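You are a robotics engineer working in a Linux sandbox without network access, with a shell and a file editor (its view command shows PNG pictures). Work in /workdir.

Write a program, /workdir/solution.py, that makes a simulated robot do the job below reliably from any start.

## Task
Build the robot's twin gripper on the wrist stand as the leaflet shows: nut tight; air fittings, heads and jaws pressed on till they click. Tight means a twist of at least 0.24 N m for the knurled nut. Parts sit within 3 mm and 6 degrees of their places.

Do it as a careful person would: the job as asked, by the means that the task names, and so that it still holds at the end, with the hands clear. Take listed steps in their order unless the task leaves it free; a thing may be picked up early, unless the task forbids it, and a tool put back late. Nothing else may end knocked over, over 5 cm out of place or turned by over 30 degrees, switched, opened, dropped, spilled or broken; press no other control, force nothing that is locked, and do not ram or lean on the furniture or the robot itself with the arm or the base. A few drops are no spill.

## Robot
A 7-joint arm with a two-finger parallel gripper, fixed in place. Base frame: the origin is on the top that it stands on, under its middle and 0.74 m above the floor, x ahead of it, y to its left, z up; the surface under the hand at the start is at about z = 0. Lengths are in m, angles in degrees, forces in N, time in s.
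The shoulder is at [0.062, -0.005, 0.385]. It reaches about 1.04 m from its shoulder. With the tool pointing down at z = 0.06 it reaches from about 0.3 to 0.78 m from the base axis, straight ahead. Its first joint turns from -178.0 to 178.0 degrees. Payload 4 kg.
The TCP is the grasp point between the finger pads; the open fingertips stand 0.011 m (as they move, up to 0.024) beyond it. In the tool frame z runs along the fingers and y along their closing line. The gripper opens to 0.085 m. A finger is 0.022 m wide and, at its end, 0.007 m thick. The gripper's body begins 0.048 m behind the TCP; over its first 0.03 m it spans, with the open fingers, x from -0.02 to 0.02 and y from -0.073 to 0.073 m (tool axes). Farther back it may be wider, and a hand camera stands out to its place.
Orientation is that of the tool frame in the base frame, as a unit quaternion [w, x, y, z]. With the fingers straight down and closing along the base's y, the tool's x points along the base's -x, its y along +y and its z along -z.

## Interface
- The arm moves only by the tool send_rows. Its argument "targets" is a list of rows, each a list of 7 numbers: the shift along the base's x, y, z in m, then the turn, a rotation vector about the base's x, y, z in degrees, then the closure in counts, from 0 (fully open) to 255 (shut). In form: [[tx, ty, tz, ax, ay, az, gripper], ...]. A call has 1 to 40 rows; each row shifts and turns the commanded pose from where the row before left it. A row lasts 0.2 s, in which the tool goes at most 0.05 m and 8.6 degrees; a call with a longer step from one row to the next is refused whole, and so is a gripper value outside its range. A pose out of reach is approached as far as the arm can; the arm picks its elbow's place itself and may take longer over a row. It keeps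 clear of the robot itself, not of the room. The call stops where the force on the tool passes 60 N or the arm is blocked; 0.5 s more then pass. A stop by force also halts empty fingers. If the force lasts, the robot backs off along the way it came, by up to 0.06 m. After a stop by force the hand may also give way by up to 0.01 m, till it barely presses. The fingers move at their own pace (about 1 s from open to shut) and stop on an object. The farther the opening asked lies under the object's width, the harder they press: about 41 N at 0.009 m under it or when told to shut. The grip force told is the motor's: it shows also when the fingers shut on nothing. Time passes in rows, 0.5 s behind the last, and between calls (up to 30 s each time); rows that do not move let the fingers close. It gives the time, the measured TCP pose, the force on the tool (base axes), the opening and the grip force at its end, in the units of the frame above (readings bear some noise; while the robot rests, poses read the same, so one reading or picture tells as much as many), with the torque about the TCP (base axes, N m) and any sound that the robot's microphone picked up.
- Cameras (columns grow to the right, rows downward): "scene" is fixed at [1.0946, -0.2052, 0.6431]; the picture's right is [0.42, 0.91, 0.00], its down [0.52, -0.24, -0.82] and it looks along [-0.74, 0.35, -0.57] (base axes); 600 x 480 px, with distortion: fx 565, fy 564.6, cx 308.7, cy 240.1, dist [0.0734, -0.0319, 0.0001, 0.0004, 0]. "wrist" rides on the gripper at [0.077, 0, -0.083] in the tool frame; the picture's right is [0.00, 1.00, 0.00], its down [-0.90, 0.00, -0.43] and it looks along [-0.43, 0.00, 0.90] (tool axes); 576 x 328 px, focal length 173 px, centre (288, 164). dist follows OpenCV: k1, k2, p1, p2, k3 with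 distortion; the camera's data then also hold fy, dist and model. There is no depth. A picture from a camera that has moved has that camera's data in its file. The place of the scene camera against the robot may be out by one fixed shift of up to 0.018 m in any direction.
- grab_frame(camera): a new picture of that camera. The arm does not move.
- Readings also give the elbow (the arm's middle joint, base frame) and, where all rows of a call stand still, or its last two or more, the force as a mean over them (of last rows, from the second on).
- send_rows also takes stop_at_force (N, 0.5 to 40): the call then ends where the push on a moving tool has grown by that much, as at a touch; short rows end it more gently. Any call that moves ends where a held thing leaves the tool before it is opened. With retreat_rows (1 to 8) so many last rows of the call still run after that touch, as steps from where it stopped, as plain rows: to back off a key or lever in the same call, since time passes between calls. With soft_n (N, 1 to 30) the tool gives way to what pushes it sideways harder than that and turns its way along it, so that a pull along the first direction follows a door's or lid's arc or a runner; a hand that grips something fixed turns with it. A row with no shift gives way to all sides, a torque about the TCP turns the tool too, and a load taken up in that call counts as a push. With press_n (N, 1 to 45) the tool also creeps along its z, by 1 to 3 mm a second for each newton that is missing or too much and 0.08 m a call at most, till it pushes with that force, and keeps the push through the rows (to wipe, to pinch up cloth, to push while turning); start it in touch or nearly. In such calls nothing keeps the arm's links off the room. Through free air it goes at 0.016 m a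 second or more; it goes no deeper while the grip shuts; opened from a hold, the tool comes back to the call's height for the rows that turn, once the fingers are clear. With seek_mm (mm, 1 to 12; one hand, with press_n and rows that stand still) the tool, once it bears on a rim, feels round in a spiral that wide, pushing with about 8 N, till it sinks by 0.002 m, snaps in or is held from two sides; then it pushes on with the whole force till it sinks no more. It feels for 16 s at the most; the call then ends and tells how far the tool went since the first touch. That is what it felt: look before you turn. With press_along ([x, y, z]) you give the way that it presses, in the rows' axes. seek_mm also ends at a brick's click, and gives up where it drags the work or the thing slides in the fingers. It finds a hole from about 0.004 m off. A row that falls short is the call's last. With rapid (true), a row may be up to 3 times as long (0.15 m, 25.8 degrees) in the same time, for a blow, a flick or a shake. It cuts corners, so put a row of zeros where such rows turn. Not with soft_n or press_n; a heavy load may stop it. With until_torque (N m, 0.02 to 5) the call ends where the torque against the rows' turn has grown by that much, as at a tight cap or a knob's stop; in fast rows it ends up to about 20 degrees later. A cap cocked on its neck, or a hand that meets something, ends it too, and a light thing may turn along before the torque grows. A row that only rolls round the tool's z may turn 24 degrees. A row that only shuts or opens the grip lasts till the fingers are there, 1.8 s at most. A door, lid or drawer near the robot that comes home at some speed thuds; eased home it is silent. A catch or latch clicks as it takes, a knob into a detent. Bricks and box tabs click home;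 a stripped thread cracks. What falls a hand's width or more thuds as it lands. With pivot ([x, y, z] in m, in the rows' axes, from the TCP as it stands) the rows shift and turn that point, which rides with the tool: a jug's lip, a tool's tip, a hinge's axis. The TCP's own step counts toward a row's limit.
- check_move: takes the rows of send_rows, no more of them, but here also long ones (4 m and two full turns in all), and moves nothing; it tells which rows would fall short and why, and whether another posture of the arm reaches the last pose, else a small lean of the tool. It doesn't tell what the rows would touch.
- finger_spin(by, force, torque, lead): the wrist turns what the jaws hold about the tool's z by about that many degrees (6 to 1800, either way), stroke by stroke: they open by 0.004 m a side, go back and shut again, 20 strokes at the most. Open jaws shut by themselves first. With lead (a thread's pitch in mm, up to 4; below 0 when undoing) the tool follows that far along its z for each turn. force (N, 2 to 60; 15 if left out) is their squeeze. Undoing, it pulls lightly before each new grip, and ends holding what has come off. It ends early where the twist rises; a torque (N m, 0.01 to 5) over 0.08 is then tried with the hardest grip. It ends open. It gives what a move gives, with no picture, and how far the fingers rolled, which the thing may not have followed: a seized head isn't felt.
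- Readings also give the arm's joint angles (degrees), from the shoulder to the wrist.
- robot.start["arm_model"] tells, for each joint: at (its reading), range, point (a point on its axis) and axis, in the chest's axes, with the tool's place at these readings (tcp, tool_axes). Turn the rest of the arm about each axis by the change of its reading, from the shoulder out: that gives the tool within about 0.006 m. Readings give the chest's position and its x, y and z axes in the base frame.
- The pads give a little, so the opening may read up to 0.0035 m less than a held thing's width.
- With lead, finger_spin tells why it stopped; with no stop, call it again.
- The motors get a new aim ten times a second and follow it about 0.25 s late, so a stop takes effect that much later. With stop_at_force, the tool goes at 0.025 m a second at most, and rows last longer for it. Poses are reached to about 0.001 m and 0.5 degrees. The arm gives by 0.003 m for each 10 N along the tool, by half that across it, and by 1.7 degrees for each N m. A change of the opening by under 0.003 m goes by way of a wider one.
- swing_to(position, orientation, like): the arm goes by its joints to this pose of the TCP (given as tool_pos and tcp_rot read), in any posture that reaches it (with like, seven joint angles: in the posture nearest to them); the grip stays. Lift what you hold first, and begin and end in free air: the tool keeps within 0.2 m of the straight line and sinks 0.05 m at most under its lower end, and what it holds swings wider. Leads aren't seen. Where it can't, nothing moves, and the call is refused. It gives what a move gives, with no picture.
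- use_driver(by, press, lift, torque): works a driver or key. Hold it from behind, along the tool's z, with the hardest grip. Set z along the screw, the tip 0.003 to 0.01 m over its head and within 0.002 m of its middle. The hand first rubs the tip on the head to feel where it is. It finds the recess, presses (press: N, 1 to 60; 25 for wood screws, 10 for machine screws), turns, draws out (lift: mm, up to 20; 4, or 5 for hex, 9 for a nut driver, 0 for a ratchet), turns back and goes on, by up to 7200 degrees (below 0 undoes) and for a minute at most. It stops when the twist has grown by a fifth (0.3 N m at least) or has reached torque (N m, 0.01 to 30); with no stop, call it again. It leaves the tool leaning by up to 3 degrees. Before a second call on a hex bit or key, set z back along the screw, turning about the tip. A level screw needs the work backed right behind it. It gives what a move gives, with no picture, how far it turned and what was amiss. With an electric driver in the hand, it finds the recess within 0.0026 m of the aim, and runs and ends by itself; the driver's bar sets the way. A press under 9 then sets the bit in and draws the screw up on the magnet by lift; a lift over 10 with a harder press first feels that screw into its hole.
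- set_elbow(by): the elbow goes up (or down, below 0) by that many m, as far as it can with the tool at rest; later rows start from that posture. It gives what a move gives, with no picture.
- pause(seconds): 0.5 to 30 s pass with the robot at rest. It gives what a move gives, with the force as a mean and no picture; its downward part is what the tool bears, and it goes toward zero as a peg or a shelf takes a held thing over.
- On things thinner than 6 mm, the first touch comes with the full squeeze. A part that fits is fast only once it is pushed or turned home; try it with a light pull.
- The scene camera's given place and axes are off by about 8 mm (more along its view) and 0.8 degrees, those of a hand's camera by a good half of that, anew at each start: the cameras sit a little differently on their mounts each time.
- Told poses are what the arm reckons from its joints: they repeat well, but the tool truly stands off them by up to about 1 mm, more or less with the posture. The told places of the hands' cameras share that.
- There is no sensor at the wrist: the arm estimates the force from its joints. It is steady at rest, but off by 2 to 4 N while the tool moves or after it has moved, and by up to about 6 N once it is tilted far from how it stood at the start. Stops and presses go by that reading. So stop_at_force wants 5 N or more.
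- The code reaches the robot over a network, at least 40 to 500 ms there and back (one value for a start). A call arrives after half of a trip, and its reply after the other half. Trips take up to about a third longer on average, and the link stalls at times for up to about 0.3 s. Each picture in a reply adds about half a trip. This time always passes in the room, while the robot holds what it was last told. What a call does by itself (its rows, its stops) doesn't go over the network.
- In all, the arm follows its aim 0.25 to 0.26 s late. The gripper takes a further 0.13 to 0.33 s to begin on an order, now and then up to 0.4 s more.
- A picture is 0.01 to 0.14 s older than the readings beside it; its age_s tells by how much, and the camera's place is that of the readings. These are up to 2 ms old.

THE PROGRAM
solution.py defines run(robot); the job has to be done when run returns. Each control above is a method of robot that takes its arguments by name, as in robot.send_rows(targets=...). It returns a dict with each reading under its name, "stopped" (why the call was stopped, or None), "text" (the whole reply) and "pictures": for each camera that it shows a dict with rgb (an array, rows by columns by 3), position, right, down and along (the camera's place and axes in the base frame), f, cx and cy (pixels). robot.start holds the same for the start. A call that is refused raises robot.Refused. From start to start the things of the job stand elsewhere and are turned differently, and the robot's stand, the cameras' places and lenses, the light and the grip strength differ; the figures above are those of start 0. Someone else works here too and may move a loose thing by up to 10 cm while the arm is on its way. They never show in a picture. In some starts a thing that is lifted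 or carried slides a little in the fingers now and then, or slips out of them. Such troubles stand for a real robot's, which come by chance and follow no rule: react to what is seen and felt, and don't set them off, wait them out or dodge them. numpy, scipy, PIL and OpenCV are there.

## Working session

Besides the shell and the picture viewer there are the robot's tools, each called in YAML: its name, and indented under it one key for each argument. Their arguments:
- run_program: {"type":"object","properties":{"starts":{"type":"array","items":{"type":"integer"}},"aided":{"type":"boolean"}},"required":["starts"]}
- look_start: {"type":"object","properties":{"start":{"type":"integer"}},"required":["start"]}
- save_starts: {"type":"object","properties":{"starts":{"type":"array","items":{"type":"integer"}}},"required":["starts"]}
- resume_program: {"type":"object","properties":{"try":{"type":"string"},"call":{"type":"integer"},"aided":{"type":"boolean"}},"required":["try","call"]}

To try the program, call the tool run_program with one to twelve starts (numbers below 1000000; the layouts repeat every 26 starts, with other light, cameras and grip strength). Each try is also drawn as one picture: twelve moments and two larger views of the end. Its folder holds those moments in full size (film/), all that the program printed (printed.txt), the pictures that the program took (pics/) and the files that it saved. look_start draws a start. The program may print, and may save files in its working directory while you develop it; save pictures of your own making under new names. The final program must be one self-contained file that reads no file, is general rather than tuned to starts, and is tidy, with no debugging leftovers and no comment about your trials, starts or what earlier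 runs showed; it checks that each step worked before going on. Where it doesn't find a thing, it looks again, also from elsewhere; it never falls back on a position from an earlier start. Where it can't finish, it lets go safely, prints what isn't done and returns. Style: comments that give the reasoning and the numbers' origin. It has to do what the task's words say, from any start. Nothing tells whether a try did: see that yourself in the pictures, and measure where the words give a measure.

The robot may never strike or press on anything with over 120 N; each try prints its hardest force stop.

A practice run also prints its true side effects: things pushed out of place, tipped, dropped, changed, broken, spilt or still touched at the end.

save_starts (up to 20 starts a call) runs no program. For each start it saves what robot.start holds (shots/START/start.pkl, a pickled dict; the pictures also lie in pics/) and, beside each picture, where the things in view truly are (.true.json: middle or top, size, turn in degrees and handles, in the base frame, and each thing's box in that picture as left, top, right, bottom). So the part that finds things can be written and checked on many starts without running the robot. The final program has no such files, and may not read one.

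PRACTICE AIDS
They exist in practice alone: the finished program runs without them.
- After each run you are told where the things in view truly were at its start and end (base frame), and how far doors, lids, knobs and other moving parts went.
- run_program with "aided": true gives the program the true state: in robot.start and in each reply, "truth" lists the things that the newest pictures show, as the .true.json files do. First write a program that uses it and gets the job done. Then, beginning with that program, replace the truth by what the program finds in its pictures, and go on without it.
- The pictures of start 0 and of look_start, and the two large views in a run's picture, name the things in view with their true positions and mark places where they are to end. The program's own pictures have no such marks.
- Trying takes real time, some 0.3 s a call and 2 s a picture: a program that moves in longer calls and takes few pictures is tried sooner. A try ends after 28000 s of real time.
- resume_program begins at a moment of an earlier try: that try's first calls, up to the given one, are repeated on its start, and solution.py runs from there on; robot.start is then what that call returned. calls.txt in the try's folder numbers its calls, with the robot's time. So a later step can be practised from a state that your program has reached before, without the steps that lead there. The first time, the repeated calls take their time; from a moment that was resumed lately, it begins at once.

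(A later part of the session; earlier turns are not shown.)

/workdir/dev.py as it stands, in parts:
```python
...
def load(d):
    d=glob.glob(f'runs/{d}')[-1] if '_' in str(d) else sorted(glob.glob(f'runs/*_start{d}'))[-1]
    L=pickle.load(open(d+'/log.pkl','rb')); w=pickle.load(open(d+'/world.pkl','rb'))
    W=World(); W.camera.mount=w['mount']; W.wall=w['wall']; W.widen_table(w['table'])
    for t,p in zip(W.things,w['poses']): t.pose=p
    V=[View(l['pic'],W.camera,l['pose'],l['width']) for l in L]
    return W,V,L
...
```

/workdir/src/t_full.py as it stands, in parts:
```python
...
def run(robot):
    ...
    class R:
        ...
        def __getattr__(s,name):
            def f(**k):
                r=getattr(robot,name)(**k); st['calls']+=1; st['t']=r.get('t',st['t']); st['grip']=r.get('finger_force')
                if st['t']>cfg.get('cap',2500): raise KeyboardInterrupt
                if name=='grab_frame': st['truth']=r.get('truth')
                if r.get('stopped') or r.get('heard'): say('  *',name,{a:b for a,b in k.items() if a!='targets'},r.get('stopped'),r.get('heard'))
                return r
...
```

```bash
cd /workdir; grep -n "^def \|^class \|^    def " solution.py | tr '\n' ';' | sed 's/    def /./g; s/def //g' | cut -c1-9000
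```

```text
31:class Trouble(Exception):;35:class Stuck(Exception):;41:shift(x=0.0, y=0.0, z=0.0):;47:turn(axis, degrees):;55:twist(offset, rotation_vector):;61:inverse(pose):;68:moved(pose, points):;72:step_between(a, b):;78:nudged(pose, offset, rotation_vector=(0, 0, 0)):;85:alike(a, b, distance, degrees):;91:bearing(vector):;95:wrapped(degrees):;99:angle_of(cosine):;133:colour_densities():;140:.density(mean, spread, shadow=0):;144:.rows(shadow):;158:colour_bins(image):;180:class Solid:;183:.__init__(self, pieces):;192:.bottom(self, pose):;196:.heights(self, points):;200:.gaps(self, points):;204:.hides(self, points, eye):;215:class Shape(Solid):;218:.__init__(self, pieces, step):;240:._face_points(self, hull):;251:._edge_points(self, hull):;264:.outline(self, eye):;271:prism(outline, bottom, top):;275:block(length, width, bottom, top, x=0, y=0, cut=0):;283:lathe(*profile, x=0, y=0, sides=24):;289:bore(radius, height, x=0, y=0):;294:tenon(length, width, bottom, top, chamfer, x=0, y=0):;302:stand_shape():;315:leaflet_shape():;322:holder_shape():;328:dowel_shape(radius):;333:bar_shape():;343:washer_shape():;347:nut_shape():;352:fitting_shape():;359:head_shape(colour):;367:jaw_shape(colour):;375:mount_shape():;384:fingertip(opening):;390:_hand(opening, whole):;413:hand(opening, whole=True):;427:class Camera:;430:.__init__(self):;434:class View:;437:.__init__(self, picture, camera, tool, opening):;446:.pose(self):;449:.imagined_at(self, tool):;455:.pixels(self, points):;459:.cover(self, solid, pose):;478:.paint(self, mask, solid, pose, value):;482:.render(self, labels, depth, shape, pose):;503:.busy(self):;508:.find_edges(self, pixels, normals, reach):;526:class Evidence:;529:.__init__(self, view, table, things):;549:.locate(self, points):;560:class Sighting:;567:.edge_points(self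, unknowns):;585:fit_edges(sightings, spread, reaches):;631:match_colours(shape, poses, evidence, count):;657:spill_over(shape, pose, evidence):;672:class Grip:;683:end_grips(length, reach, rolls=(0,)):;690:class Kind:;705:.lying(self, attitude):;710:.rests(self):;714:.attitudes(self):;724:.end_for_end(self):;727:.is_upright(self, pose):;730:.lies_flat(self, pose):;733:.rolled_level(self, pose):;737:.mistakable(self, pose):;749:.twins(self, reversed_too=False):;758:class Thing:;771:.middle(self):;836:stance_of(pose):;851:pose_of(stance):;860:elbow_and_wrist(pose, strict=True):;877:paced(poses, stride, swing):;898:class Arm:;901:.__init__(self, robot):;909:.note(self, reply):;922:.follow(self, poses, **guard):;938:.move(self, poses, stride, swing=4, **guard):;942:.set_opening(self, opening):;946:.trust_readings(self):;952:.raise_elbow(self):;960:.is_wound_up(self):;964:.wrist_flip(self):;975:.change_posture(self, joints):;982:.stance(self, pose):;998:inside(polygon, points):;1003:table_points(bare, focal, centre, pose):;1014:table_grid(table, step):;1022:grid_cells(points, size):;1028:ground_map(things, ceiling):;1039:strangers(evidence, points):;1053:guesses(kind, attitudes, seeds, evidence, ground=None, samples=60):;1066:.ranked(poses, count, keep):;1071:.spread(attitude):;1101:class World:;1104:.__init__(self):;1114:.imagined(self):;1121:.known(self, *but):;1124:.loose(self, *but):;1127:.missing(self):;1130:.seat_of(self, part):;1133:.base_of(self, part):;1136:.is_next(self, part):;1140:.hides(self, part, eye):;1146:.piles(self, *but):;1157:.forget(self, thing):;1163:.widen_table(self, points):;1169:.add_view(self, view):;1186:.evidence(self, view, *but):;1189:.sightings(self, thing, views, place):;1196:.refit(self, thing, pose, views, reaches, doubt=0.004, free=False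):;1209:.recognise(self, things, fallen=False):;1235:.recognise_tumbled(self, part, place, least_share):;1273:.oddest_place(self, but):;1281:.best_of(self, thing, poses, evidence, free=False, least_share=0.6):;1286:.judge(self, thing, pose, evidence, free, least_share):;1306:.has_room(self, thing, pose):;1316:.overlap(thing, pose, others):;1326:.confirm(self, part, view):;1349:.calibrate(self, views, reaches):;1366:.refit_best(self, thing, motions, views, reaches, doubt=0.004):;1371:.orient_stand(self, views):;1377:.find_leaflet(self):;1392:.place_wall(self):;1400:.clarity(self, view, points, hidden=True):;1413:.unexplored(self, things):;1437:class Body:;1444:.cloud(self):;1456:class Room:;1460:.__init__(self, world, *but):;1477:.from_wall(self, points):;1480:.lift(self, pose, body):;1486:.gap(self, pose, solid):;1495:.reaches(self, pose):;1511:.way_out(self, pose, body, least=0.002, directions=None):;1541:.route(self, start, goal, body):;1571:.open_map(self):;1576:.openness(self, points):;1580:.free_spots(self, stand):;1604:class Hold:;1611:.body(self, kind, opening=None):;1615:lean_of(pose):;1619:direction_of(way):;1625:place_pads(grip, tilt, floors):;1654:resting(kind, frame, pitch):;1660:holds_for(part, grip, pitch, seat):;1689:pose_cost(room, pose, body, wanted_gap, directions=None):;1702:best_release(room, kind, hold, goals, spin):;1717:table_goals(room, world, kind, frame, pitch):;1727:seat_goals(world, part):;1732:class Plan:;1741:ends_for(part, aside, onward):;1764:plan_grasp(world, part, spin, aside=False, limit=np.inf, onward=False):;1805:plan_press(world, part, spin):;1824:hemmed_in(world, spin):;1836:place_for(world, part, hold, pitch, spin):;1855:plan_turn_over(world, hold, spin):;1866:.tool(slope, lean):;1876:.has_room(goal):;1892:slide_lines(room, part):;1912:pinch_round(points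, attitude, floor):;1925:push_behind(points, attitude, floor, way):;1936:roomiest(with_it, without, part, place, way=None):;1946:.rated(choice):;1969:grips_in_place(room, part):;1981:plan_slide(world, part):;2010:class Scout:;2013:.__init__(self, robot):;2018:.body(self):;2023:.room(self):;2026:.view(self):;2032:.look(self):;2037:.check_hold(self):;2047:.glide(self, poses, in_the_open=True):;2067:.unwind_wrist(self):;2083:.way_out(self, room, body):;2090:.back_off(self):;2094:.travel(self, goal, direction=None):;2109:.survey(self):;2136:.safe_headings(self):;2152:.calibrate(self, spins):;2175:.search(self, things, fallen=False, looks=12):;2194:.look_around(self, place):;2215:.look_from(self, stances, gain):;2237:.recover(self, part):;2270:class Fitter(Scout):;2273:.__init__(self, robot):;2280:.spin(self):;2283:.take(self, part, aside):;2298:.make_room(self, part, aside):;2314:.put_aside(self, part):;2318:.slide(self, part, opening, way_in, start, end):;2333:.close_on(self, part, plan):;2356:.measure_grasp(self, part, plan):;2374:.match_held(self, view, down, start, spread):;2392:.refit_held(self, view):;2406:.let_go(self, pose):;2412:.hold_now(self):;2416:.set_down(self):;2438:.turn_over(self):;2452:.seat_seen(self, part, view):;2467:.line_up(self, part):;2484:.push_home(self, part, tool):;2523:.insert(self, part):;2538:.tighten(self, nut):;2571:.looks_seated(self, part):;2582:.press(self, part):;2596:.find(self, part):;2610:.fit(self, part, aside=False):;2641:.close_catches(self, latest):;2659:.assemble(self):;2673:.withdraw(self):;2690:run(robot):;
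```

```bash
cd /workdir; sed -n 825,995p solution.py; sed -n 1430,1570p solution.py; sed -n 2005,2108p solution.py
```

```text
# --------------------------------------------------------------------- arm

# The arm's lengths, read off its arm_model: shoulder to elbow, elbow to wrist, wrist to TCP.
SHOULDER = np.array([0.06, 0.0, 0.385])
UPPER_ARM, FOREARM, WRIST_TO_TCP = 0.4208, 0.3143, 0.3095
FULL_OPENING = 0.085
OPENING_PER_COUNT = 0.000337        # measured; close to the same all along the stroke
POINTING_DOWN = turn("x", 180)


def stance_of(pose):
    """A tool pose in terms that suit the arm, so that paths straight in them are easy for it.

    They are the wrist's bearing and distance from the shoulder's axis, the TCP's height,
    the tool's lean (two parts of a rotation vector) and its spin. At spin 0 the hand
    camera faces away from the robot; the last joint ends at a spin of about 175.
    """
    wrist = pose[:3, 3] - WRIST_TO_TCP * pose[:3, 2] - SHOULDER
    local = turn("z", -bearing(wrist)) @ pose
    hinge = np.array([local[1, 2], -local[0, 2], 0])
    lean = hinge / max(norm(hinge), 1e-9) * angle_of(-local[2, 2])
    spin = bearing((twist((0, 0, 0), -lean) @ local)[:, 0])
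    return np.array([bearing(wrist), norm(wrist[:2]), pose[2, 3], lean[0], lean[1], spin])


def pose_of(stance):
    heading, distance, height, lean_x, lean_y, spin = stance
    pose = (turn("z", heading) @ twist((distance, 0, 0), (lean_x, lean_y, 0))
            @ turn("z", spin) @ POINTING_DOWN)
    pose[:2, 3] += SHOULDER[:2] + WRIST_TO_TCP * pose[:2, 2]
    pose[2, 3] = height
    return pose


def elbow_and_wrist(pose, strict=True):
    """Where they are with the elbow straight up; if strict, None near a joint's end."""
    wrist = pose[:3, 3] - WRIST_TO_TCP * pose[:3, 2]
    span = norm(wrist - SHOULDER)
    # These spans bend the elbow by 142 and 15 degrees; its range is 2 to 145.
    if strict and not 0.261 < span < 0.729:
        return None
    out = (wrist - SHOULDER) / span
    up = np.array([0, 0, 1]) - out[2] * out
    along = (UPPER_ARM ** 2 - FOREARM ** 2 + span ** 2) / (2 * span)
    elbow = SHOULDER + along * out + abs(UPPER_ARM ** 2 - along ** 2) ** 0.5 * up / norm(up)
    # The wrist bends by 117 degrees at most.
    if strict and angle_of((wrist - elbow) @ pose[:3, 2] / FOREARM) > 110:
        return None
    return elbow, wrist


def paced(poses, stride, swing):
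    """Poses along the given ones, a row apart, that start and end gently.

    A row covers at most `stride` m and `swing` degrees.
    """
    steps = [step_between(a, b) for a, b in zip(poses, poses[1:])]
    marks = np.cumsum([0] + [max(norm(s) / stride, norm(r) / swing, 1e-6) for s, r in steps])
    count = max(1, int(marks[-1]))
    while True:
        pace = np.minimum(np.minimum(np.arange(1, count + 1), np.arange(count, 0, -1)) / 3, 1)
        if pace.sum() >= marks[-1]:
            break
        count += 1
    result = []
    for mark in np.cumsum(pace) / pace.sum() * marks[-1]:
        i = min(np.searchsorted(marks, mark) - 1, len(steps) - 1)
        part = (mark - marks[i]) / (marks[i + 1] - marks[i])
        result.append(nudged(poses[i], steps[i][0] * part, steps[i][1] * part))
    return result


class Arm:
    """The robot's controls, in terms of tool poses."""

    def __init__(self, robot):
        self.robot = robot
        self.closure = 0
        self.sounds = ""
        self.catches = 0            # how many are shut: they snap as they take and pop as they open
        self.note(robot.start)
        self.aim = self.pose        # the commanded pose, which the rows shift

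    def note(self, reply):
        w, x, y, z = reply["tcp_rot"]
        self.pose = shift(*reply["tool_pos"])
        self.pose[:3, :3] = Rotation.from_quat([x, y, z, w]).as_matrix()
        self.opening = reply["width"]
        self.joints = reply["joint angles"]
        self.elbow = np.array(reply["elbow"])
        heard = str(reply.get("heard") or "")
        self.sounds += heard
        self.catches += heard.count("snap") - heard.count("pop")
        self.text = reply["text"]
        return reply["stopped"]

    def follow(self, poses, **guard):
        """Goes through the poses, one a row. Returns why it stopped early, or None."""
        for start in range(0, len(poses), 40):      # a call takes 40 rows
            path = [self.aim] + poses[start:start + 40]
            rows = [[*map(float, np.concatenate(step_between(a, b))), self.closure]
                    for a, b in zip(path, path[1:])]
            stopped = self.note(self.robot.send_rows(targets=rows, **guard))
            if stopped and "row's line" in self.text:
                line = paced(path, 0.2 * MM, 0.2)
                self.aim = min(line, key=lambda pose: norm((pose - self.pose)[:3, 3]))
            else:
                self.aim = self.pose if stopped else path[-1]
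            if stopped:
                return stopped
        return None

    def move(self, poses, stride, swing=4, **guard):
        """Goes along the poses at `stride` m and `swing` degrees a row."""
        return self.follow(paced([self.aim] + poses, stride, swing), **guard)

    def set_opening(self, opening):
        self.closure = int(np.clip(round((FULL_OPENING - opening) / OPENING_PER_COUNT), 0, 255))
        return self.follow([self.aim])

    def trust_readings(self):
        """In free air the tool is where it was sent, give or take 0.6 mm and a slow drift."""
        offset, rotation = step_between(self.aim, self.pose)
        share = 1 if norm(offset) > 3 * MM or norm(rotation) > 1.5 else 0.3
        self.aim = nudged(self.aim, offset * share, rotation * share)

    def raise_elbow(self):
        """Turning the tool swings the elbow out, but the plans count on it being up."""
        elbow = elbow_and_wrist(self.pose, strict=False)[0]
        for _ in range(3):
            # With the wrist straight, raising the elbow would only wind the wrist up.
            if norm(self.elbow - elbow) > (0.05 if abs(self.joints[5]) > 20 else 0.1):
                self.note(self.robot.set_elbow(by=0.3))

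    def is_wound_up(self):
        """Whether the fifth joint nears its end, as it does if the wrist bends the wrong way."""
        return abs(self.joints[4]) > (100 if self.joints[5] < 0 else 150)

    def wrist_flip(self):
        """The joint angles with the wrist bent the other way, and the tool's poses on the way."""
        def wrist_to_tool(joints):
            return (turn("z", -joints[4]) @ turn("y", -joints[5]) @ turn("z", -joints[6])
                    @ shift(z=WRIST_TO_TCP))

        now = np.array(self.joints)
        flipped = now * [1, 1, 1, 1, 1, -1, 1] - np.sign(now) * [0, 0, 0, 0, 180, 0, 180]
        return flipped, [self.pose @ inverse(wrist_to_tool(now)) @ wrist_to_tool(joints)
                         for joints in np.linspace(now, flipped, 25)]

    def change_posture(self, joints):
        quaternion = np.roll(Rotation.from_matrix(self.pose[:3, :3]).as_quat(), 1)
        with contextlib.suppress(self.robot.Refused):
            self.note(self.robot.swing_to(position=self.pose[:3, 3].tolist(),
                                          orientation=quaternion.tolist(), like=joints.tolist()))
            self.aim = self.pose

    def stance(self, pose):
        """The stance of a pose near the present one, with the spin wound as it is now."""
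        stance = stance_of(pose)
        now = stance_of(self.pose)[5]
        # Past a half turn, the last joint's side tells which way it is wound.
        if abs(now) > 150 and now * self.joints[6] < 0:
            now -= 360 * np.sign(now)
        stance[5] = now + wrapped(stance[5] - now)
        return stance


# ------------------------------------------------------------------- world

MAP_RANGE = 1.3         # maps of the table go this far from the robot

MARGIN = 0.02           # kept from all things on the way; the arm cuts corners by up to half that
LOOK_OFF = 0.06         # the last look at a part is taken from this far before the grasp
SPIN_LIMIT = 155        # the last joint ends at about 175


@dataclass
class Body:
    """What moves with the tool: the hand at some opening, and perhaps a part in it."""
    opening: float
    load: Shape = None
    load_pose: np.ndarray = None        # in the tool frame

    @cached_property
    def cloud(self):
        points = hand(self.opening).cloud
        if self.load is None:
            return points
        if norm(self.load_pose[:3, 3]) > 0.08:
            # Held by an end, the bar hangs down at any angle that the pads' friction allows.
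            rod = np.array(list(itertools.product([0], (-0.022, 0.022), (0.12, 0.18, 0.245))))
            return np.vstack([points, *(moved(turn("y", swivel), rod)
                                        for swivel in range(-50, 51, 5))])
        return np.vstack([points, moved(self.load_pose, self.load.cloud[::7])])


class Room:
    """The free space as it is known now: points on all things, and a map of their heights."""
    CELL = 0.005

    def __init__(self, world, *but):
        self.wall, self.table = world.wall, world.table
        # The hand travels over any loose part (55 mm), even one that has been moved. But where
        # the whole table is known, a part is carried low, so that it can't fall far.
        self.floors = 0.075, 0.065 if world.missing() else 0.03
        self.points = np.float32(np.vstack([moved(thing.pose, thing.kind.shape.cloud)
                                            for thing in world.known(*but)]))
        heights = np.zeros((round(2 * MAP_RANGE / self.CELL),) * 2, np.float32)
        tops = np.vstack([self.points, *world.piles(*but)])
        np.maximum.at(heights, grid_cells(tops, self.CELL), tops[:, 2] + MARGIN)
        size = 2 * round(MARGIN / self.CELL) + 1
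        self.heights = cv2.dilate(heights, cv2.getStructuringElement(cv2.MORPH_ELLIPSE,
                                                                     (size, size)))
        # The arm keeps its links clear of its own mount, but it doesn't know of the leaflet.
        card = moved(world.leaflet.pose, LEAFLET.shape.cloud)
        self.tall = card[card[:, 2] > 0.15][::9]

    def from_wall(self, points):
        return -(points @ self.wall[:3] + self.wall[3])

    def lift(self, pose, body):
        """How much higher the tool has to be to pass over everything here."""
        points = moved(pose, body.cloud)
        heights = self.heights[grid_cells(points, self.CELL)]
        return (np.maximum(heights, self.floors[body.load is not None]) - points[:, 2]).max()

    def gap(self, pose, solid):
        """The least distance from a solid at this pose to any thing, up to MARGIN."""
        points = moved(np.float32(inverse(pose)), self.points)
        low, high = solid.corners.min(0) - MARGIN, solid.corners.max(0) + MARGIN
        for axis in (1, 0, 2):
            points = points[(points[:, axis] > low[axis]) & (points[:, axis] < high[axis])]
        return min(solid.gaps(points).min(initial=MARGIN),
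                   self.from_wall(moved(pose, solid.corners)).min())

    def reaches(self, pose):
        """Whether the arm gets there with its links (46 mm in radius) clear of the room."""
        links = elbow_and_wrist(pose)
        if links is None:
            return False
        elbow, wrist = links
        # The elbow may be out by 0.1 m before it is raised again; behind the robot is its post.
        if (self.from_wall(elbow) < 0.15 or self.from_wall(wrist) < 0.08
                or abs(bearing(wrist - SHOULDER)) > 130):
            return False
        for a, b in ((SHOULDER, elbow), (elbow, wrist)):
            along = np.clip((self.tall - a) @ (b - a) / norm(b - a) ** 2, 0, 1)
            if norm(self.tall - a - along[:, None] * (b - a), axis=1).min() < 0.07:
                return False
        return True

    def way_out(self, pose, body, least=0.002, directions=None):
        """Poses on a way from here into the open, and the hand's narrowest gap on it.

        The way is straight, or else bends upward after LOOK_OFF. It is None where the hand
        would come nearer than `least` to anything, or the part in it nearer than it is at first.
        """
        back = -pose[:3, 2]
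        if directions is None:
            directions = [back] if back[2] > 0.99 else [back, UP, back * [1, 1, 0.3]]
        loaded = body.load is not None
        leeway = min(self.gap(pose @ body.load_pose, body.load) - MM, least) if loaded else 0
        ways = [(direction / norm(direction), np.inf) for direction in directions]
        for direction, straight in ways + [(one, LOOK_OFF) for one, _ in ways if one[2] < 0.99]:
            way, narrowest = [], MARGIN
            for distance in np.arange(0, 0.35, 0.012):
                ahead = nudged(pose, direction * min(distance, straight)
                               + UP * max(distance - straight, 0))
                if not self.reaches(ahead):
                    break
                narrowest = min(narrowest, self.gap(ahead, hand(body.opening)))
                if narrowest < least or (
                        loaded and self.gap(ahead @ body.load_pose, body.load) < leeway):
                    break
                way.append(ahead)
                if self.lift(ahead, body) <= 0:
                    return way, narrowest
            if not way:
                break
        return None, 0

    def route(self, start, goal, body):
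        """Poses between two stances in the open that arch over all things; None if none do."""
        # How far the hand's outermost points go for a change of 1 in each term of a stance.
        length = np.abs(goal - start) @ [0.012, 1, 1, 0.005, 0.005, 0.002]
        shares = np.linspace(0, 1, int(length / MARGIN) + 8)
        best, leeway = None, min(self.from_wall(moved(pose_of(start), body.cloud)).min() - MM, 0.01)
        for bow in (0, -0.08, 0.08, -0.16, 0.16):
            stances = start + shares[:, None] * (goal - start)
            stances[:, 1] += bow * np.sin(np.pi * shares)
            lifts = np.array([max(self.lift(pose_of(stance), body), 0) for stance in stances])
            # Once up it stays up till the last thing is passed, and it climbs a step early.
            lifts = np.maximum.reduce([lifts, np.r_[lifts[1:], 0], np.r_[0, lifts[:-1]]])
            needed = stances[:, 2] + lifts
            stances[:, 2] = np.minimum(np.maximum.accumulate(needed),
                                       np.maximum.accumulate(needed[::-1])[::-1])
            poses = [pose_of(stance) for stance in stances]
            cost = lifts.max() + abs(bow) / 2
            if body.load is not None:
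                # A part is kept well over the table.
                inland = inside(self.table, np.array(poses)[:, :3, 3])
                cost += 5 * max(min(inland[0], inland[-1], 0.15) - inland.min(), 0)
            if (best is None or cost < best[0]) and all(
                    self.reaches(pose) and self.from_wall(moved(pose, body.cloud)).min() > leeway
                    for pose in poses[1:-1]):
                best = cost, poses + [pose_of(goal)]
                if cost < 0.12:
                    break

    @cached_property
    return None


# ------------------------------------------------------ moving and looking

class Scout:
    """Takes the hand about the table without touching anything, and finds things."""

    def __init__(self, robot):
        self.robot = robot
        self.arm, self.world = Arm(robot), World()
        self.held, self.in_hand = None, None        # a part, and its pose in the tool frame

    def body(self):
        if self.held:
            return Body(self.arm.opening, self.held.kind.shape, self.in_hand)
        return Body(self.arm.opening)

    def room(self):
        return Room(self.world, self.held)

    def view(self):
        picture = self.robot.grab_frame(camera="wrist")["pictures"]["wrist"]
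        if self.held:
            self.held.pose = self.arm.pose @ self.in_hand
        return View(picture, self.world.camera, self.arm.pose, self.arm.opening)

    def look(self):
        view = self.view()
        self.world.add_view(view)
        return view

    def check_hold(self):
        """Notices when the part has left the fingers, which then shut on nothing."""
        if self.held and (self.arm.opening < 0.006 or "left the tool" in self.arm.text):
            part, self.held = self.held, None
            part.pose = self.arm.pose @ self.in_hand
            self.world.forget(part)
            # Till they are opened, the robot would stop any move on account of it.
            self.arm.set_opening(self.arm.opening + RELEASE)
            raise Trouble(f"the {part.kind.name} slipped out of the fingers")

    def glide(self, poses, in_the_open=True):
        """Goes along poses in free air: at 0.2 m/s, or 0.12 m/s with a part in the hand."""
        stride, swing = (0.024, 6) if self.held else (0.04, 8)
        # After each 50 degrees or so that the tool has turned, the posture is mended.
        stances = np.array([stance_of(pose)[3:] for pose in [self.arm.aim] + poses])
        turned = np.cumsum(np.abs(wrapped(np.diff(stances, axis=0))) @ [2, 0, 1])
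        legs = np.minimum(turned / (turned[-1] + 1e-6), 0.999) * np.ceil(turned[-1] / 60) // 1
        for leg in np.unique(legs):
            stopped = self.arm.move([pose for pose, its in zip(poses, legs) if its == leg],
                                    stride, swing)
            self.check_hold()
            if stopped:
                raise Trouble(f"the arm was stopped on its way: {stopped}")
            self.arm.trust_readings()
            if in_the_open:
                self.arm.raise_elbow()
                if self.arm.is_wound_up() and self.world.wall is not None:
                    self.unwind_wrist()
                self.check_hold()

    def unwind_wrist(self):
        """Flips the wrist over, if the wide swing that this takes has room here or higher up."""
        arm, room, body, here = self.arm, self.room(), self.body(), self.arm.aim
        for _ in range(3):
            joints, swing = arm.wrist_flip()
            lift = max(room.lift(pose, body) for pose in swing)
            higher = nudged(arm.aim, UP * (lift + MARGIN))
            if lift <= 0 or not room.reaches(higher):
                break
            arm.move([higher], 0.024)
        if lift <= 0 and all(room.from_wall(moved(pose, body.cloud)).min() > MARGIN
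                             for pose in swing):
            arm.change_posture(joints)
        if not alike(arm.aim, here, 0.003, 2):
            arm.move([here], 0.024)

    def way_out(self, room, body):
        here = self.arm.aim
        # The hand may be touching something now; then it only has to get no deeper.
        least = min(room.gap(here, hand(body.opening)) - MM, 0.002)
        return (room.way_out(here, body, least, [UP, -here[:3, 2], -here[:3, 2] * [1, 1, 0.3]])[0]
                or [here, nudged(here, UP * max(room.lift(here, body), 0))])

    def back_off(self):
        """Takes the hand straight out into the open."""
        self.glide(self.way_out(self.room(), self.body()))

    def travel(self, goal, direction=None):
        """Takes the tool to a pose: out into the open, over all things, and in again.

        If a direction is given, the hand comes in from there.
        """
        room, body = self.room(), self.body()
        way_out = self.way_out(room, body)
        way_in = room.way_out(goal, body, MM, None if direction is None else [direction, UP])[0]
        route = way_in and room.route(self.arm.stance(way_out[-1]), stance_of(way_in[-1]), body)
        if not route:
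            raise Trouble("there is no free way to where the hand has to go")
        self.glide(way_out + route)
        if len(way_in) > 1:
            self.glide(way_in[::-1], in_the_open=False)
```

```bash
cd /workdir; sed -n 2232,2701p solution.py
```

```text
            if room.route(here, stance, body):
                self.travel(pose_of(stance))
                return self.look()
        raise Trouble("there is no free place to look from")

    def recover(self, part):
        """Finds a part that has fallen or been moved, or that hasn't been seen at all."""
        world, places = self.world, []
        self.back_off()
        self.arm.set_opening(FULL_OPENING)
        for attempt in range(5):
            place = world.oddest_place(places) if attempt % 3 else part.last_seen
            # It may have been taken for a part of its colours: the dowels differ in size alone.
            for other in world.loose() if attempt == 2 else ():
                if (other.kind is not part.kind
                        and other.kind.shape.made_of == part.kind.shape.made_of):
                    world.forget(other)
                    place = other.last_seen
            if place is not None:
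                places.append(place)
                self.look_around(place)
                # Back at the likeliest place, fewer edges will do: it may lie in shade or glare.
                world.recognise_tumbled(part, place, 0.6 if attempt < 3 else 0.4)
            self.search([part], fallen=True, looks=4)
            if part.pose is not None:
                return
        raise Stuck(f"the {part.kind.name} is nowhere to be seen")


# ------------------------------------------------------------------- the job

HOVER = 0.012           # the last look at a seat is taken from this far above the first touch
# The arm gives by 3 mm for each 10 N, so aiming this far below a seat presses with 13 N. A catch
# takes at 3 to 10 N and opens as easily; less than this lets the opening fingers drag it open.
PRELOAD = 0.004
FELT_WITHIN = 0.0025    # the task allows 3 mm, and a touch tells a height to about 1 mm


class Fitter(Scout):
    """Picks the parts up and fits them."""

    def __init__(self, robot):
        super().__init__(robot)
        self.plan = None            # by which the part in the hand was taken
        self.as_grasped = None      # its pose in the tool frame at that moment
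        self.down_at_grasp = None   # in the tool frame
        self.unheard = []           # the kinds of which a part wasn't heard to click

    def spin(self):
        return self.arm.stance(self.arm.aim)[5]

    def take(self, part, aside):
        """Grasps a part, if a last look from close by finds it where it was."""
        world = self.world
        plan, planned_at = plan_grasp(world, part, self.spin(), aside), part.pose
        if plan.hold is None:
            self.make_room(part, aside)
            raise Trouble(f"the {part.kind.name} was hemmed in")
        relative = plan.hold.frame @ plan.hold.tool
        self.arm.set_opening(plan.opening)
        self.travel(nudged(part.pose @ relative, plan.way_in * LOOK_OFF), plan.way_in)
        world.confirm(part, self.look())
        if part.pose is None or not alike(planned_at @ relative, part.pose @ relative, 0.005, 6):
            raise Trouble(f"the {part.kind.name} isn't where it was seen")
        self.close_on(part, plan)

    def make_room(self, part, aside):
        """Puts a loose part aside that may be in the way, or else slides this one into the open."""
        world, cleared = self.world, self.world.imagined()
        near = [other for other in world.loose(part) if other not in part.cleared and not aside
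                and norm(other.middle - part.middle) < other.kind.shape.radius + 0.12]
        for other in near:
            cleared.parts[world.parts.index(other)].pose = None
        blamed = near and plan_grasp(cleared, cleared.parts[world.parts.index(part)], 0).hold
        if not blamed and (plan := plan_slide(world, part)):
            self.slide(part, *plan)
        elif near:
            part.cleared.append(min(near, key=lambda other: norm(other.middle - part.middle)))
            self.put_aside(part.cleared[-1])
        else:
            raise Stuck(f"there is no way to get at the {part.kind.name} where it is")

    def put_aside(self, part):
        with contextlib.suppress(Stuck):
            self.fit(part, aside=True)

    def slide(self, part, opening, way_in, start, end):
        arm = self.arm
        arm.set_opening(opening)
        self.travel(nudged(start, way_in * LOOK_OFF), way_in)
        part.tries.append(start)
        if not arm.move([start], 0.005, stop_at_force=10):
            arm.set_opening(0)
            # The heaviest part weighs under 4 N, so 12 N mean that something is in the way.
            arm.move([end], 0.005, stop_at_force=12)
            arm.set_opening(opening)
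        part.pose = nudged(part.pose, (arm.aim - start)[:3, 3])
        self.world.forget(part)
        out = nudged(arm.aim if opening else start, way_in * 0.03)
        arm.move([out] if opening else [start, out], 0.006, stop_at_force=12)

    def close_on(self, part, plan):
        """Goes in and shuts the fingers. If they miss the part, they come out again."""
        arm, hold = self.arm, plan.hold
        grasp = part.pose @ hold.frame @ hold.tool
        arm.move([nudged(grasp, plan.way_in * LOOK_OFF * 0.8)], 0.01)
        stopped = arm.move([grasp], 0.005, stop_at_force=10)
        if not stopped:
            arm.set_opening(0)
        # The pads give, so the opening reads up to 3.5 mm less than the width.
        if not stopped and -3.7 < arm.opening / MM - hold.grip.width < 2.5:
            # A long part that was moved since the last look may be held all the same. Then under
            # 0.4 of its edges fit; if they don't at a second grasp either, the light is to blame.
            share = self.measure_grasp(part, plan)
            if share > 0.33 or part.kind.shape.radius < 0.04 or part.tries:
                self.world.views, part.tries = [], []
                return
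        self.held = None
        part.tries.append(grasp)
        arm.set_opening(plan.opening)
        arm.move([nudged(grasp, plan.way_in * LOOK_OFF)], 0.01)
        self.world.forget(part)
        raise Trouble(f"the grasp on the {part.kind.name} failed")

    def measure_grasp(self, part, plan):
        """Works out how the part sits in the hand. Returns the share of its edges that agree."""
        arm, hold = self.arm, plan.hold
        # The pads centre the part and square it; in their own plane it stays as it stood.
        seen = inverse(arm.pose) @ part.pose @ hold.frame
        frame = inverse(hold.tool)
        frame = turn("y", bearing(frame[::2, 2]) - bearing(seen[::2, 2])) @ frame
        frame[:3, 3] = seen[:3, 3] * [1, 0, 1]
        self.held, self.plan, self.down_at_grasp = part, plan, -arm.pose[2, :3]
        self.in_hand = self.as_grasped = frame @ inverse(hold.frame)
        # A hexagon can roll along the pads. With the part still down, one view tells how far.
        view = self.view()
        fits = [self.match_held(view, self.down_at_grasp, (0, along * MM, 0), (0.0003, MM, 1.5))
                for along in (0, -2, 2)]
        share, self.in_hand = max(fits, key=first_item)
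        self.as_grasped = self.in_hand
        return share

    def match_held(self, view, down, start, spread):
        """Fits the held part's motion between the pads: down, level, and a turn.

        Returns the share of its edges that fit, less a little for a great motion, and its pose.
        """
        down = down * [1, 0, 1] / norm(down[::2])
        pads = shift(z=fingertip(view.opening) - 0.01)
        back = inverse(self.world.camera.mount)

        def in_hand(motion):
            offset = down * motion[0] + np.cross(down, [0, 1, 0]) * motion[1]
            return shift(*offset) @ pads @ turn("y", motion[2]) @ inverse(pads) @ self.as_grasped

        sighting = Sighting(view, self.held.kind.shape, lambda x: back @ in_hand(x + start), [])
        unknowns, share = fit_edges([sighting], spread, (4, 2.5, 1.5))
        motion = unknowns + start
        return share - np.abs(motion) @ (3, 20, 0.006), in_hand(motion)

    def refit_held(self, view):
        """Sees whether the part has slid or turned in the fingers since it was grasped."""
        downs = [-self.arm.pose[2, :3], self.down_at_grasp]
        still = self.match_held(view, downs[0], (0, 0, 0), (0.0005, 0.0003, 0.5))
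        # One view hardly tells a distance, so it counts that a part can only slide down.
        starts = [(slide * MM, 0, 0) for slide in range(0, 31, 3)] + [
            (slide * MM, 0, degrees) for slide in (0, 4, 8) for degrees in (-16, -8, 8, 16)]
        slid = max((self.match_held(view, down, start, (0.002, 0.0003 + start[0] / 20, 3))
                    for down in downs[:1 + (downs[0] @ downs[1] < 0.97)] for start in starts),
                   key=first_item)
        # With more freedom a fit always meets some more edges.
        self.in_hand = (slid if slid[0] > still[0] + 0.12 else still)[1]
        self.held.pose = self.arm.pose @ self.in_hand

    def let_go(self, pose):
        """Opens the fingers and takes the hand away from the part, which stays at this pose."""
        self.held.pose, self.held = pose, None
        self.arm.set_opening(max(self.arm.opening, self.plan.hold.grip.width * MM) + RELEASE)
        self.back_off()

    def hold_now(self):
        frame = self.plan.hold.frame
        return Hold(self.plan.hold.grip, frame, inverse(self.in_hand @ frame), 0)

    def set_down(self):
        """Puts the held part on a free spot, to be taken better from there."""
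        if self.plan.hold.grip.hangs:
            return self.turn_over()
        goal = place_for(self.world, self.held, self.hold_now(), self.plan.pitch, self.spin())
        if goal is None:
            # It has turned too far in the fingers to be put down straight.
            self.in_hand = self.as_grasped
            goal = place_for(self.world, self.held, self.plan.hold, self.plan.pitch, self.spin())
        if goal is None:
            raise Stuck(f"there is no place to put the {self.held.kind.name} down")
        self.travel(nudged(goal @ inverse(self.in_hand), UP * 0.025), UP)
        expected = self.in_hand
        self.refit_held(self.view())
        tool = goal @ inverse(self.in_hand)
        if pose_cost(self.room(), tool, Body(self.arm.opening), 0.003, [UP])[1] is None:
            tool = goal @ inverse(expected)
        self.arm.move([nudged(tool, UP * 0.02)], 0.006, 3)
        self.arm.move([nudged(tool, UP * -0.008)], 0.003, stop_at_force=8)
        self.check_hold()
        self.let_go(goal)

    def turn_over(self):
        """Lays the hanging bar down face up. Where it ends is not sure, so it is sought anew."""
        arm, bar = self.arm, self.held
        plan = plan_turn_over(self.world, self.hold_now(), self.spin())
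        if plan is None:
            raise Stuck("there is no room to turn the bar over")
        goal, path = plan
        self.travel(path[0], UP)
        for poses, force in ((path[1:3], 25), (path[3:4], 8), (path[4:], 25)):
            arm.move(poses, 0.005, 3, stop_at_force=force)
            self.check_hold()
        self.let_go(goal)
        self.world.forget(bar)

    def seat_seen(self, part, view):
        """The part's seat, measured in this view on what it goes onto.

        Taken from the posture in which the part goes in, this cancels the arm's own errors.
        """
        world = self.world
        base, seat = world.base_of(part), world.seat_of(part)

        def motion(x):
            return seat @ shift(*x[:3]) @ turn("z", x[3]) @ inverse(seat)

        sightings = world.sightings(base, [view], lambda x: motion(x) @ base.pose)
        unknowns = fit_edges(sightings, (0.0015, 0.0015, 0.0007, 0.7), (4, 2.5, 1.5))[0]
        return motion(unknowns) @ seat

    def line_up(self, part):
        """Brings the held part just above its seat. Returns the tool's pose with it seated."""
        above = UP * (part.kind.lead_in * MM + HOVER)
        for _ in range(3):
            goal = best_release(self.room(), part.kind, self.hold_now(),
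                                seat_goals(self.world, part), self.spin())[1]
            if goal is None:
                raise Trouble(f"the {part.kind.name} can't be fitted as it is held")
            self.travel(nudged(goal @ inverse(self.in_hand), above), UP)
            view = self.view()
            self.refit_held(view)
            # If it has slid further than this, the hand is brought into line anew.
            if alike(self.held.pose, nudged(goal, above), 0.005, 3):
                break
        twin = inverse(self.world.seat_of(part)) @ goal
        return self.seat_seen(part, view) @ twin @ inverse(self.in_hand)

    def push_home(self, part, tool):
        """Lowers the held part into its seat by feel.

        Returns how far above its seat it was felt to end, or None if it didn't go in.
        """
        arm, kind = self.arm, part.kind

        def lower(goal, stride=0.002, **guard):
            arm.move([nudged(tool, UP * goal)], stride, **guard)
            self.check_hold()
            return (arm.pose - tool)[2, 3]

        arm.sounds = ""
        lower(kind.lead_in * MM + 0.004, 0.004, stop_at_force=10)
        for force in (10, 15):
            # After a stop by force the hand gives way, which would pull a catch open again.
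            # So for a part that clicks, the guarded moves end above the catch.
            height = lower(0.003 if kind.clicks else -PRELOAD, stop_at_force=force)
            if height < min(0.6 * kind.lead_in, 8) * MM or "snap" in arm.sounds:
                break
            # A chamfer pushes the hand toward the hole.
            aside = np.clip((arm.pose - arm.aim)[:3, 3] * [1.5, 1.5, 0], -0.002, 0.002)
            tool = nudged(tool, aside)
            lower(height + 0.002)
        else:
            return None
        if not kind.clicks:
            return height
        if kind.paired:
            # Till it is pressed, its catch holds it 1.2 mm above its seat.
            lower(max(height - 0.0015, 0.0015))
            return 0
        height = lower(height - PRELOAD if "snap" in arm.sounds else -PRELOAD)
        # The arm's give tells the push: it is kept up after the click, and doubled if none came.
        give = PRELOAD * (1 if "snap" in arm.sounds else 2)
        if (arm.pose - arm.aim)[2, 3] < 0.7 * give:
            height = lower(max(height - give, -0.01))
        return 0 if "snap" in arm.sounds else height if abs(height) < FELT_WITHIN else None

    def insert(self, part):
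        """Puts the held part in its seat. Returns whether that felt and sounded right."""
        arm, kind = self.arm, part.kind
        # What is least sure is where it sits along the pads, so later tries go to either side.
        for aside in (0, 0, 0.0015, -0.0015):
            tool = self.line_up(part)
            height = self.push_home(part, nudged(tool, np.cross(tool[:3, 1], UP) * aside))
            if height is not None:
                part.seated = True
                self.let_go(self.world.seat_of(part))
                return abs(height) < FELT_WITHIN
            arm.move([nudged(tool, UP * (kind.lead_in * MM + HOVER))], 0.004)
            self.check_hold()
        raise Trouble(f"the {kind.name} won't go into its seat")

    def tighten(self, nut):
        """Runs the nut down its thread till it is tight. Returns whether it went the whole way."""
        arm, grip = self.arm, NUT.grips[0]
        # The fingertips start level with the knurl's lower edge, and follow it down.
        hold = Hold(grip, np.eye(4), shift(z=grip.low * MM + fingertip(grip.width * MM))
                    @ POINTING_DOWN, 0)
        arm.set_opening(grip.width * MM + 0.016)
        goal = best_release(self.room(), NUT, hold, seat_goals(self.world, nut), 0)[1]
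        if goal is None:
            raise Stuck("the fingers can't get at the nut")
        self.travel(nudged(goal @ hold.tool, UP * 0.04), UP)
        seat = self.world.seat_of(nut)
        start = self.seat_seen(nut, self.view()) @ inverse(seat) @ goal @ hold.tool
        tool = nudged(start, UP * (nut.pose - seat)[2, 3])
        arm.move([nudged(tool, UP * 0.02), tool], 0.005, stop_at_force=10)
        # A call turns it by about 1000 degrees, so three should do.
        for _ in range(4):
            arm.note(self.robot.finger_spin(by=1800, force=15, torque=NUT_TORQUE, lead=NUT_PITCH))
            arm.aim = arm.pose
            if tight := "torque asked" in arm.text:
                # The twist is read with some noise, so the nut gets a last, firmer turn.
                arm.note(self.robot.finger_spin(by=45, force=15, torque=1.5 * NUT_TORQUE))
                arm.aim = arm.pose
                break
        travel = (start - arm.pose)[2, 3]
        arm.set_opening(grip.width * MM + 0.016)
        self.back_off()
        if not tight:
            self.world.forget(nut)
            raise Trouble("the nut doesn't get tight")
        nut.pose = nudged(seat, UP * -NUT_TRAVEL)
        return abs(travel - NUT_TRAVEL) < FELT_WITHIN

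    def looks_seated(self, part):
        """Whether a picture shows a fitted part in its seat."""
        view, pose = self.view(), part.pose
        fits = [fit_edges(self.world.sightings(part, [view],
                                               lambda x: nudged(pose, x + UP * raised)),
                          (0.001, 0.001, 0.002), (3, 2, 1.5)) + (raised,)
                for raised in np.arange(0, part.kind.lead_in + 5, 4) * MM]
        unknowns, share, raised = max(fits, key=lambda fit: fit[1] - 10 * fit[2])
        # One view gives the height to some 3 mm, and mostly meets over 0.65 of the edges.
        return share > 0.55 and abs(unknowns[2] + raised) < 0.005

    def press(self, part):
        """Presses a part home with the fingertips. Returns whether they met it at its height."""
        arm, tool = self.arm, plan_press(self.world, part, self.spin())
        if tool is None:
            raise Trouble(f"the fingertips can't get at the {part.kind.name}")
        arm.set_opening(part.kind.straddle * MM)
        self.travel(nudged(tool, UP * 0.025), UP)
        if not arm.move([nudged(tool, UP * 0.003)], 0.003, stop_at_force=12):
            arm.move([nudged(tool, UP * -1.3 * PRELOAD)], 0.002)
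        height = (arm.pose - tool)[2, 3]
        arm.move([nudged(tool, UP * 0.025)], 0.006)
        self.back_off()
        return abs(height) < FELT_WITHIN

    def find(self, part):
        """Looks for a lost part, which may have stayed in its seat or fallen into it."""
        self.recover(part)
        found, seat = part.pose, self.world.seat_of(part)
        if part.kind is NUT and found[2, 3] < seat[2, 3]:
            # It may be anywhere along its thread.
            seat = nudged(seat, UP * max(found[2, 3] - seat[2, 3], -NUT_TRAVEL))
        if self.world.is_next(part) and any(alike(found, seat @ twin, 0.008, 15)
                                            for twin in part.kind.twins(reversed_too=True)):
            # It is taken again only if a push doesn't bring it home, for it may be fast.
            part.pose, part.seated = seat, True
            if not self.press(part):
                part.pose, part.seated = found, False

    def fit(self, part, aside=False):
        """Does a step of the leaflet, or only puts a part aside; after a mishap it tries again."""
        while part.attempts < 16:
            part.attempts += 1
            try:
                if self.held:
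                    self.set_down()
                if part.pose is None:
                    self.find(part)
                sure = True
                if not part.seated:
                    self.take(part, aside)
                    if not self.plan.to_seat:
                        self.set_down()
                        if aside:
                            return
                        continue
                    sure = self.insert(part)
                if part.kind is NUT:
                    sure = self.tighten(part)
                if (sure and self.looks_seated(part)) or self.press(part):
                    if part.kind.paired and "pop" in self.arm.sounds:
                        self.press(self.world.base_of(part))
                    part.done = True
                    return
                self.world.forget(part)
                raise Trouble(f"the {part.kind.name} didn't stay in its seat")
            except (Trouble, self.robot.Refused) as trouble:
                print(f"Trying again: {trouble}.")
        raise Stuck(f"the {part.kind.name} couldn't be fitted")

    def close_catches(self, latest):
        """Presses on the fitted parts, from the latest outward, till all were heard to click."""
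        arm, world = self.arm, self.world
        fitted = sorted((part for part in world.parts if part.seated and part.kind.clicks),
                        key=lambda part: norm(part.middle - latest.middle))
        for afresh in (False, True):
            for part in fitted:
                if arm.catches >= len(fitted):
                    return
                with contextlib.suppress(Trouble):
                    if (afresh and part.kind is latest.kind) or not self.press(part):
                        world.forget(part)
                        self.fit(part)
                        self.press(part)
        if arm.catches < len(fitted):
            arm.catches = len(fitted)
            self.unheard.append(latest.kind)

    def assemble(self):
        """Does the leaflet's steps in their order."""
        world = self.world
        for part in world.parts:
            if part.done:
                continue
            for other in hemmed_in(world, self.spin()) if part.kind is BAR else ():
                self.put_aside(other)
            self.fit(part)
            waits = part.kind.paired and any(other.kind is part.kind and not other.done
                                             for other in world.parts)
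            if part.kind.clicks and not waits:
                self.close_catches(part)

    def withdraw(self):
        """Leaves nothing in the hand, and the hand clear of everything."""
        if self.held:
            with contextlib.suppress(Trouble, Stuck):
                self.set_down()
        if self.held:
            # With no free spot to be had, it goes straight down till it rests on something.
            self.arm.move([nudged(self.arm.aim, UP * -self.arm.aim[2, 3])], 0.005, stop_at_force=8)
            self.let_go(self.arm.pose @ self.in_hand)
        if self.world.wall is not None:
            self.back_off()
            # From the open the way up is free, as far as the arm reaches.
            higher = [nudged(self.arm.aim, UP * height) for height in np.arange(0, 0.11, 0.02)]
            in_reach = list(itertools.takewhile(self.room().reaches, higher))
            self.arm.move(in_reach or higher[:1], 0.02)


def run(robot):
    fitter = Fitter(robot)
    try:
        fitter.survey()
        fitter.assemble()
    except Exception as reason:     # whatever it is, the hand still has to let go safely
        print(f"Giving up: {reason}.")
    with contextlib.suppress(Trouble, robot.Refused):
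        fitter.withdraw()
    left = [part.kind.name for part in fitter.world.parts if not part.done]
    left += [f"{kind.name} (not heard to click)" for kind in fitter.unheard]
    print(f"Not done: {', '.join(left)}." if left else "The twin gripper is built.")
```

```bash
cd /workdir; awk '$2>225 && $2<=541' runs/041_start321/calls.txt | sed 's/ s / /; s/send_rows/R/; s/grab_frame/F/; s/set_elbow/E/' | tr '\n' ';'; echo; cat cfg.json; cat build.sh; cat runs/041_start321/pics/262_wrist.json | head -c 900
```

```text
113 226.2 R;114 226.2 F;115 227.5 R;116 230.4 R;117 232.8 R;118 234.3 R;119 236.4 R;120 237.2 R;121 238.6 R;122 238.6 F;123 240.9 R;124 241.0 F;125 243.8 R;126 245.9 R;127 247.0 E;128 249.4 R;129 251.1 E;130 251.1 F;131 253.6 R;132 255.5 R;133 255.6 F;134 259.3 R;135 261.2 R;136 261.9 R;137 262.0 F;138 263.2 R;139 266.2 R;140 267.8 R;141 267.8 F;142 271.3 R;143 272.8 E;144 273.7 R;145 273.8 F;146 275.4 R;147 279.6 R;148 281.4 R;149 282.6 R;150 282.7 F;151 284.3 R;152 286.3 R;153 287.1 R;154 287.1 F;155 288.3 R;156 291.3 R;157 292.6 R;158 292.7 F;159 295.7 R;160 296.7 R;161 296.7 F;162 298.4 R;163 301.0 R;164 302.1 R;165 303.3 R;166 304.4 R;167 305.3 R;168 305.3 F;169 308.1 R;170 374.7 finger_spin;171 436.9 finger_spin;172 493.2 finger_spin;173 508.7 finger_spin;174 510.0 R;175 511.2 R;176 512.4 E;177 513.3 E;178 514.1 E;179 514.2 F;180 515.8 R;181 518.6 R;182 521.3 R;183 521.4 F;184 522.6 R;185 525.6 R;186 526.9 R;187 527.0 F;188 530.0 R;189 531.0 R;190 531.0 F;191 532.7 R;192 534.9 R;193 536.6 R;194 538.2 R;195 539.4 R;196 539.4 F;197 540.7 R;
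{"cap":2000,"drop":0,"notight":1,"flipbar":1,"until":"thick washer"}
#!/bin/bash
# usage: build.sh [test-run-file]  -> solution.py ; always refreshes core.py. Without a file: final build (hooks stripped)
cd /workdir
(cat src/[0-9]*.py; printf '\n\ndef DEBUG(*a): pass\n') > core.py
if [ -n "$1" ]; then cat core.py "$1" > solution.py; else cat src/[0-9]*.py | grep -v -E '^ *DEBUG\(|# DEV$' > solution.py; fi
python -c "import ast;ast.parse(open('solution.py').read())"
{"position": [0.1722, 0.3998, 0.1128], "right": [-0.0018, -1.0, -0.0002], "down": [-0.6388, 0.001, 0.7694], "along": [-0.7694, 0.0015, -0.6388], "f": 172.9, "cx": 288.0, "cy": 164.0, "age_s": 0.095}
```

```bash
cd /workdir; python - <<'E'
import json,glob
for f in sorted(glob.glob('runs/041_start321/pics/*_wrist.json')):
    n=int(f.split('/')[-1][:3])
    if 120<n<310:
        j=json.load(open(f)); print(n,j['position'],j['along'])
E
cat > probe.py <<'E'
def run(robot):
    s = robot.start
    print(s["stopped"], "|", s["text"][:900])
E
sed -i "s/if r.get('stopped') or r.get('heard'): say('  \*',name,{a:b for a,b in k.items() if a!='targets'},r.get('stopped'),r.get('heard'))/&\n                if 'blocked' in str(r.get('stopped')): say('BLOCKED',r['text'][:900].replace(chr(10),' | '),np.round(k.get('targets',0),4).tolist())/" src/t_full.py; grep -n BLOCKED src/t_full.py; echo '{"cap":2000,"drop":0,"until":"black vee jaw"}' > cfg.json; ./build.sh src/t_full.py
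```

```text
123 [0.1178, 0.3511, 0.1082] [-0.3318, 0.277, -0.9018]
128 [0.3687, 0.5189, 0.2159] [-0.3049, -0.3089, -0.9009]
134 [0.3685, 0.5185, 0.225] [-0.304, -0.301, -0.9039]
138 [0.3744, 0.6512, 0.171] [-0.3096, -0.301, -0.902]
147 [0.3721, 0.6524, 0.1818] [-0.2997, -0.313, -0.9013]
149 [0.3853, 0.6355, 0.1994] [-0.3748, -0.2089, -0.9033]
156 [0.2419, 0.5975, 0.1994] [0.4283, 0.0009, -0.9036]
159 [0.2807, 0.6642, 0.1987] [0.214, -0.3754, -0.9018]
164 [0.3313, 0.7434, 0.1833] [0.0015, -0.265, -0.9643]
168 [0.3329, 0.7539, 0.1236] [-0.0061, -0.2662, -0.9639]
173 [0.3449, 0.5183, 0.2313] [-0.1299, -0.2241, -0.9659]
178 [0.3445, 0.518, 0.2395] [-0.1272, -0.2218, -0.9668]
182 [0.2508, 0.6947, 0.1756] [-0.0829, -0.4202, -0.9036]
187 [0.2533, 0.6953, 0.1155] [-0.0923, -0.4191, -0.9033]
190 [0.3516, 0.5296, 0.2237] [-0.2118, -0.367, -0.9058]
198 [0.3528, 0.5299, 0.247] [-0.2201, -0.3722, -0.9017]
212 [0.2647, 0.404, 0.2478] [0.2744, 0.3295, -0.9034]
217 [0.284, 0.5724, 0.1859] [-0.4278, -0.0289, -0.9034]
221 [0.285, 0.5704, 0.1265] [-0.4285, -0.0202, -0.9033]
224 [0.4684, 0.5227, 0.2099] [-0.4248, 0.1187, -0.8975]
230 [0.4693, 0.5238, 0.2312] [-0.4258, 0.113, -0.8977]
233 [0.3891, 0.2003, 0.1865] [-0.3841, 0.1962, -0.9022]
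238 [0.3878, 0.1999, 0.1259] [-0.3815, 0.2008, -0.9022]
241 [0.3123, 0.3837, 0.2087] [-0.4466, -0.0024, -0.8947]
247 [0.3132, 0.3848, 0.2306] [-0.4458, -0.0016, -0.8951]
251 [0.5514, 0.4772, 0.141] [-0.6639, 0.396, -0.6344]
255 [0.5297, 0.4893, 0.0869] [-0.6597, 0.4028, -0.6345]
262 [0.1722, 0.3998, 0.1128] [-0.7694, 0.0015, -0.6388]
269 [0.1435, 0.3997, 0.1807] [-0.5097, 0.0032, -0.8603]
273 [0.1254, 0.439, 0.2011] [-0.3694, -0.214, -0.9043]
279 [-0.0179, 0.4001, 0.1997] [0.4275, 0.0004, -0.904]
283 [0.0578, 0.547, 0.1491] [0.0036, -0.7721, -0.6356]
294 [0.0839, 0.4003, 0.205] [-0.2481, -0.0028, -0.9687]
298 [0.0467, 0.4007, 0.1588] [-0.2493, -0.0008, -0.9684]
309 [-0.0408, 0.3159, 0.0689] [0.7407, 0.624, -0.2488]
17:                if 'blocked' in str(r.get('stopped')): say('BLOCKED',r['text'][:900].replace(chr(10),' | '),np.round(k.get('targets',0),4).tolist())
```

run_program:
  starts: [321]
  aided: true

```text
start 321: the program ran to its end; ended at 888 s after 407 calls; force stops 0; side effects: none; picture: runs/042_start321/film.png
truly, at the start (base frame, m): thick dowel middle [0.359, 0.297, 0.016], turned -45.0 degrees; thin dowel middle [0.195, 0.337, 0.016], turned 22.0 degrees; carrier bar middle [0.719, 0.697, 0.011], turned 39.0 degrees; thick washer middle [0.32, 0.597, 0.005], turned -71.0 degrees; knurled nut middle [0.238, 0.619, 0.011], turned -92.0 degrees; air fitting middle [0.209, 0.567, 0.019], turned 64.0 degrees; air fitting middle [0.322, 0.236, 0.019], turned 127.0 degrees; blue gripper head middle [0.434, 0.548, 0.028], turned 59.0 degrees; black vee jaw middle [0.453, 0.428, 0.022], turned 155.0 degrees; black vee jaw middle [0.455, 0.723, 0.022], turned 12.0 degrees; orange gripper head middle [0.108, 0.555, 0.028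], turned 139.0 degrees; white vee jaw middle [0.217, 0.078, 0.022], turned 63.0 degrees; white vee jaw middle [0.025, 0.269, 0.022], turned -8.0 degrees; dowel holder middle [0.198, 0.198, 0.008], turned -135.0 degrees
truly, at the end (base frame, m): thick dowel middle [0.337, 0.485, 0.063], turned -29.0 degrees; thin dowel middle [0.293, 0.442, 0.063], turned 10.0 degrees; carrier bar middle [0.315, 0.464, 0.071], turned -135.0 degrees; thick washer middle [0.315, 0.464, 0.077], turned -70.0 degrees; knurled nut middle [0.315, 0.463, 0.093], turned -113.0 degrees; air fitting middle [0.395, 0.543, 0.081], turned -103.0 degrees; air fitting middle [0.234, 0.384, 0.081], turned 152.0 degrees; blue gripper head middle [0.364, 0.512, 0.1], turned 45.0 degrees; black vee jaw middle [0.453, 0.428, 0.022], turned 155.0 degrees; black vee jaw middle [0.455, 0.723, 0.022], turned 12.0 degrees; orange gripper head middle [0.265, 0.415, 0.1], turned -136.0 degrees; white vee jaw middle [0.217, 0.078, 0.022], turned 63.0 degrees; white vee jaw middle [0.025, 0.269, 0.022], turned -8.0 degrees; dowel holder middle [0.198, 0.198, 0.008], turned -135.0 degrees; leaflet middle [0.479, 0.189, 0.133], turned -134.0 degrees
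Trying again: the grasp on the carrier bar failed.
Trying again: the arm was stopped on its way: stopped in row 9: the arm was blocked; the commanded pose is now the measured one.
Trying again: the blue gripper head isn't where it was seen.
Trying again: the air fitting isn't where it was seen.
calls 407 t 888 cpu 98 seated 9 catches 4 unheard 0
```

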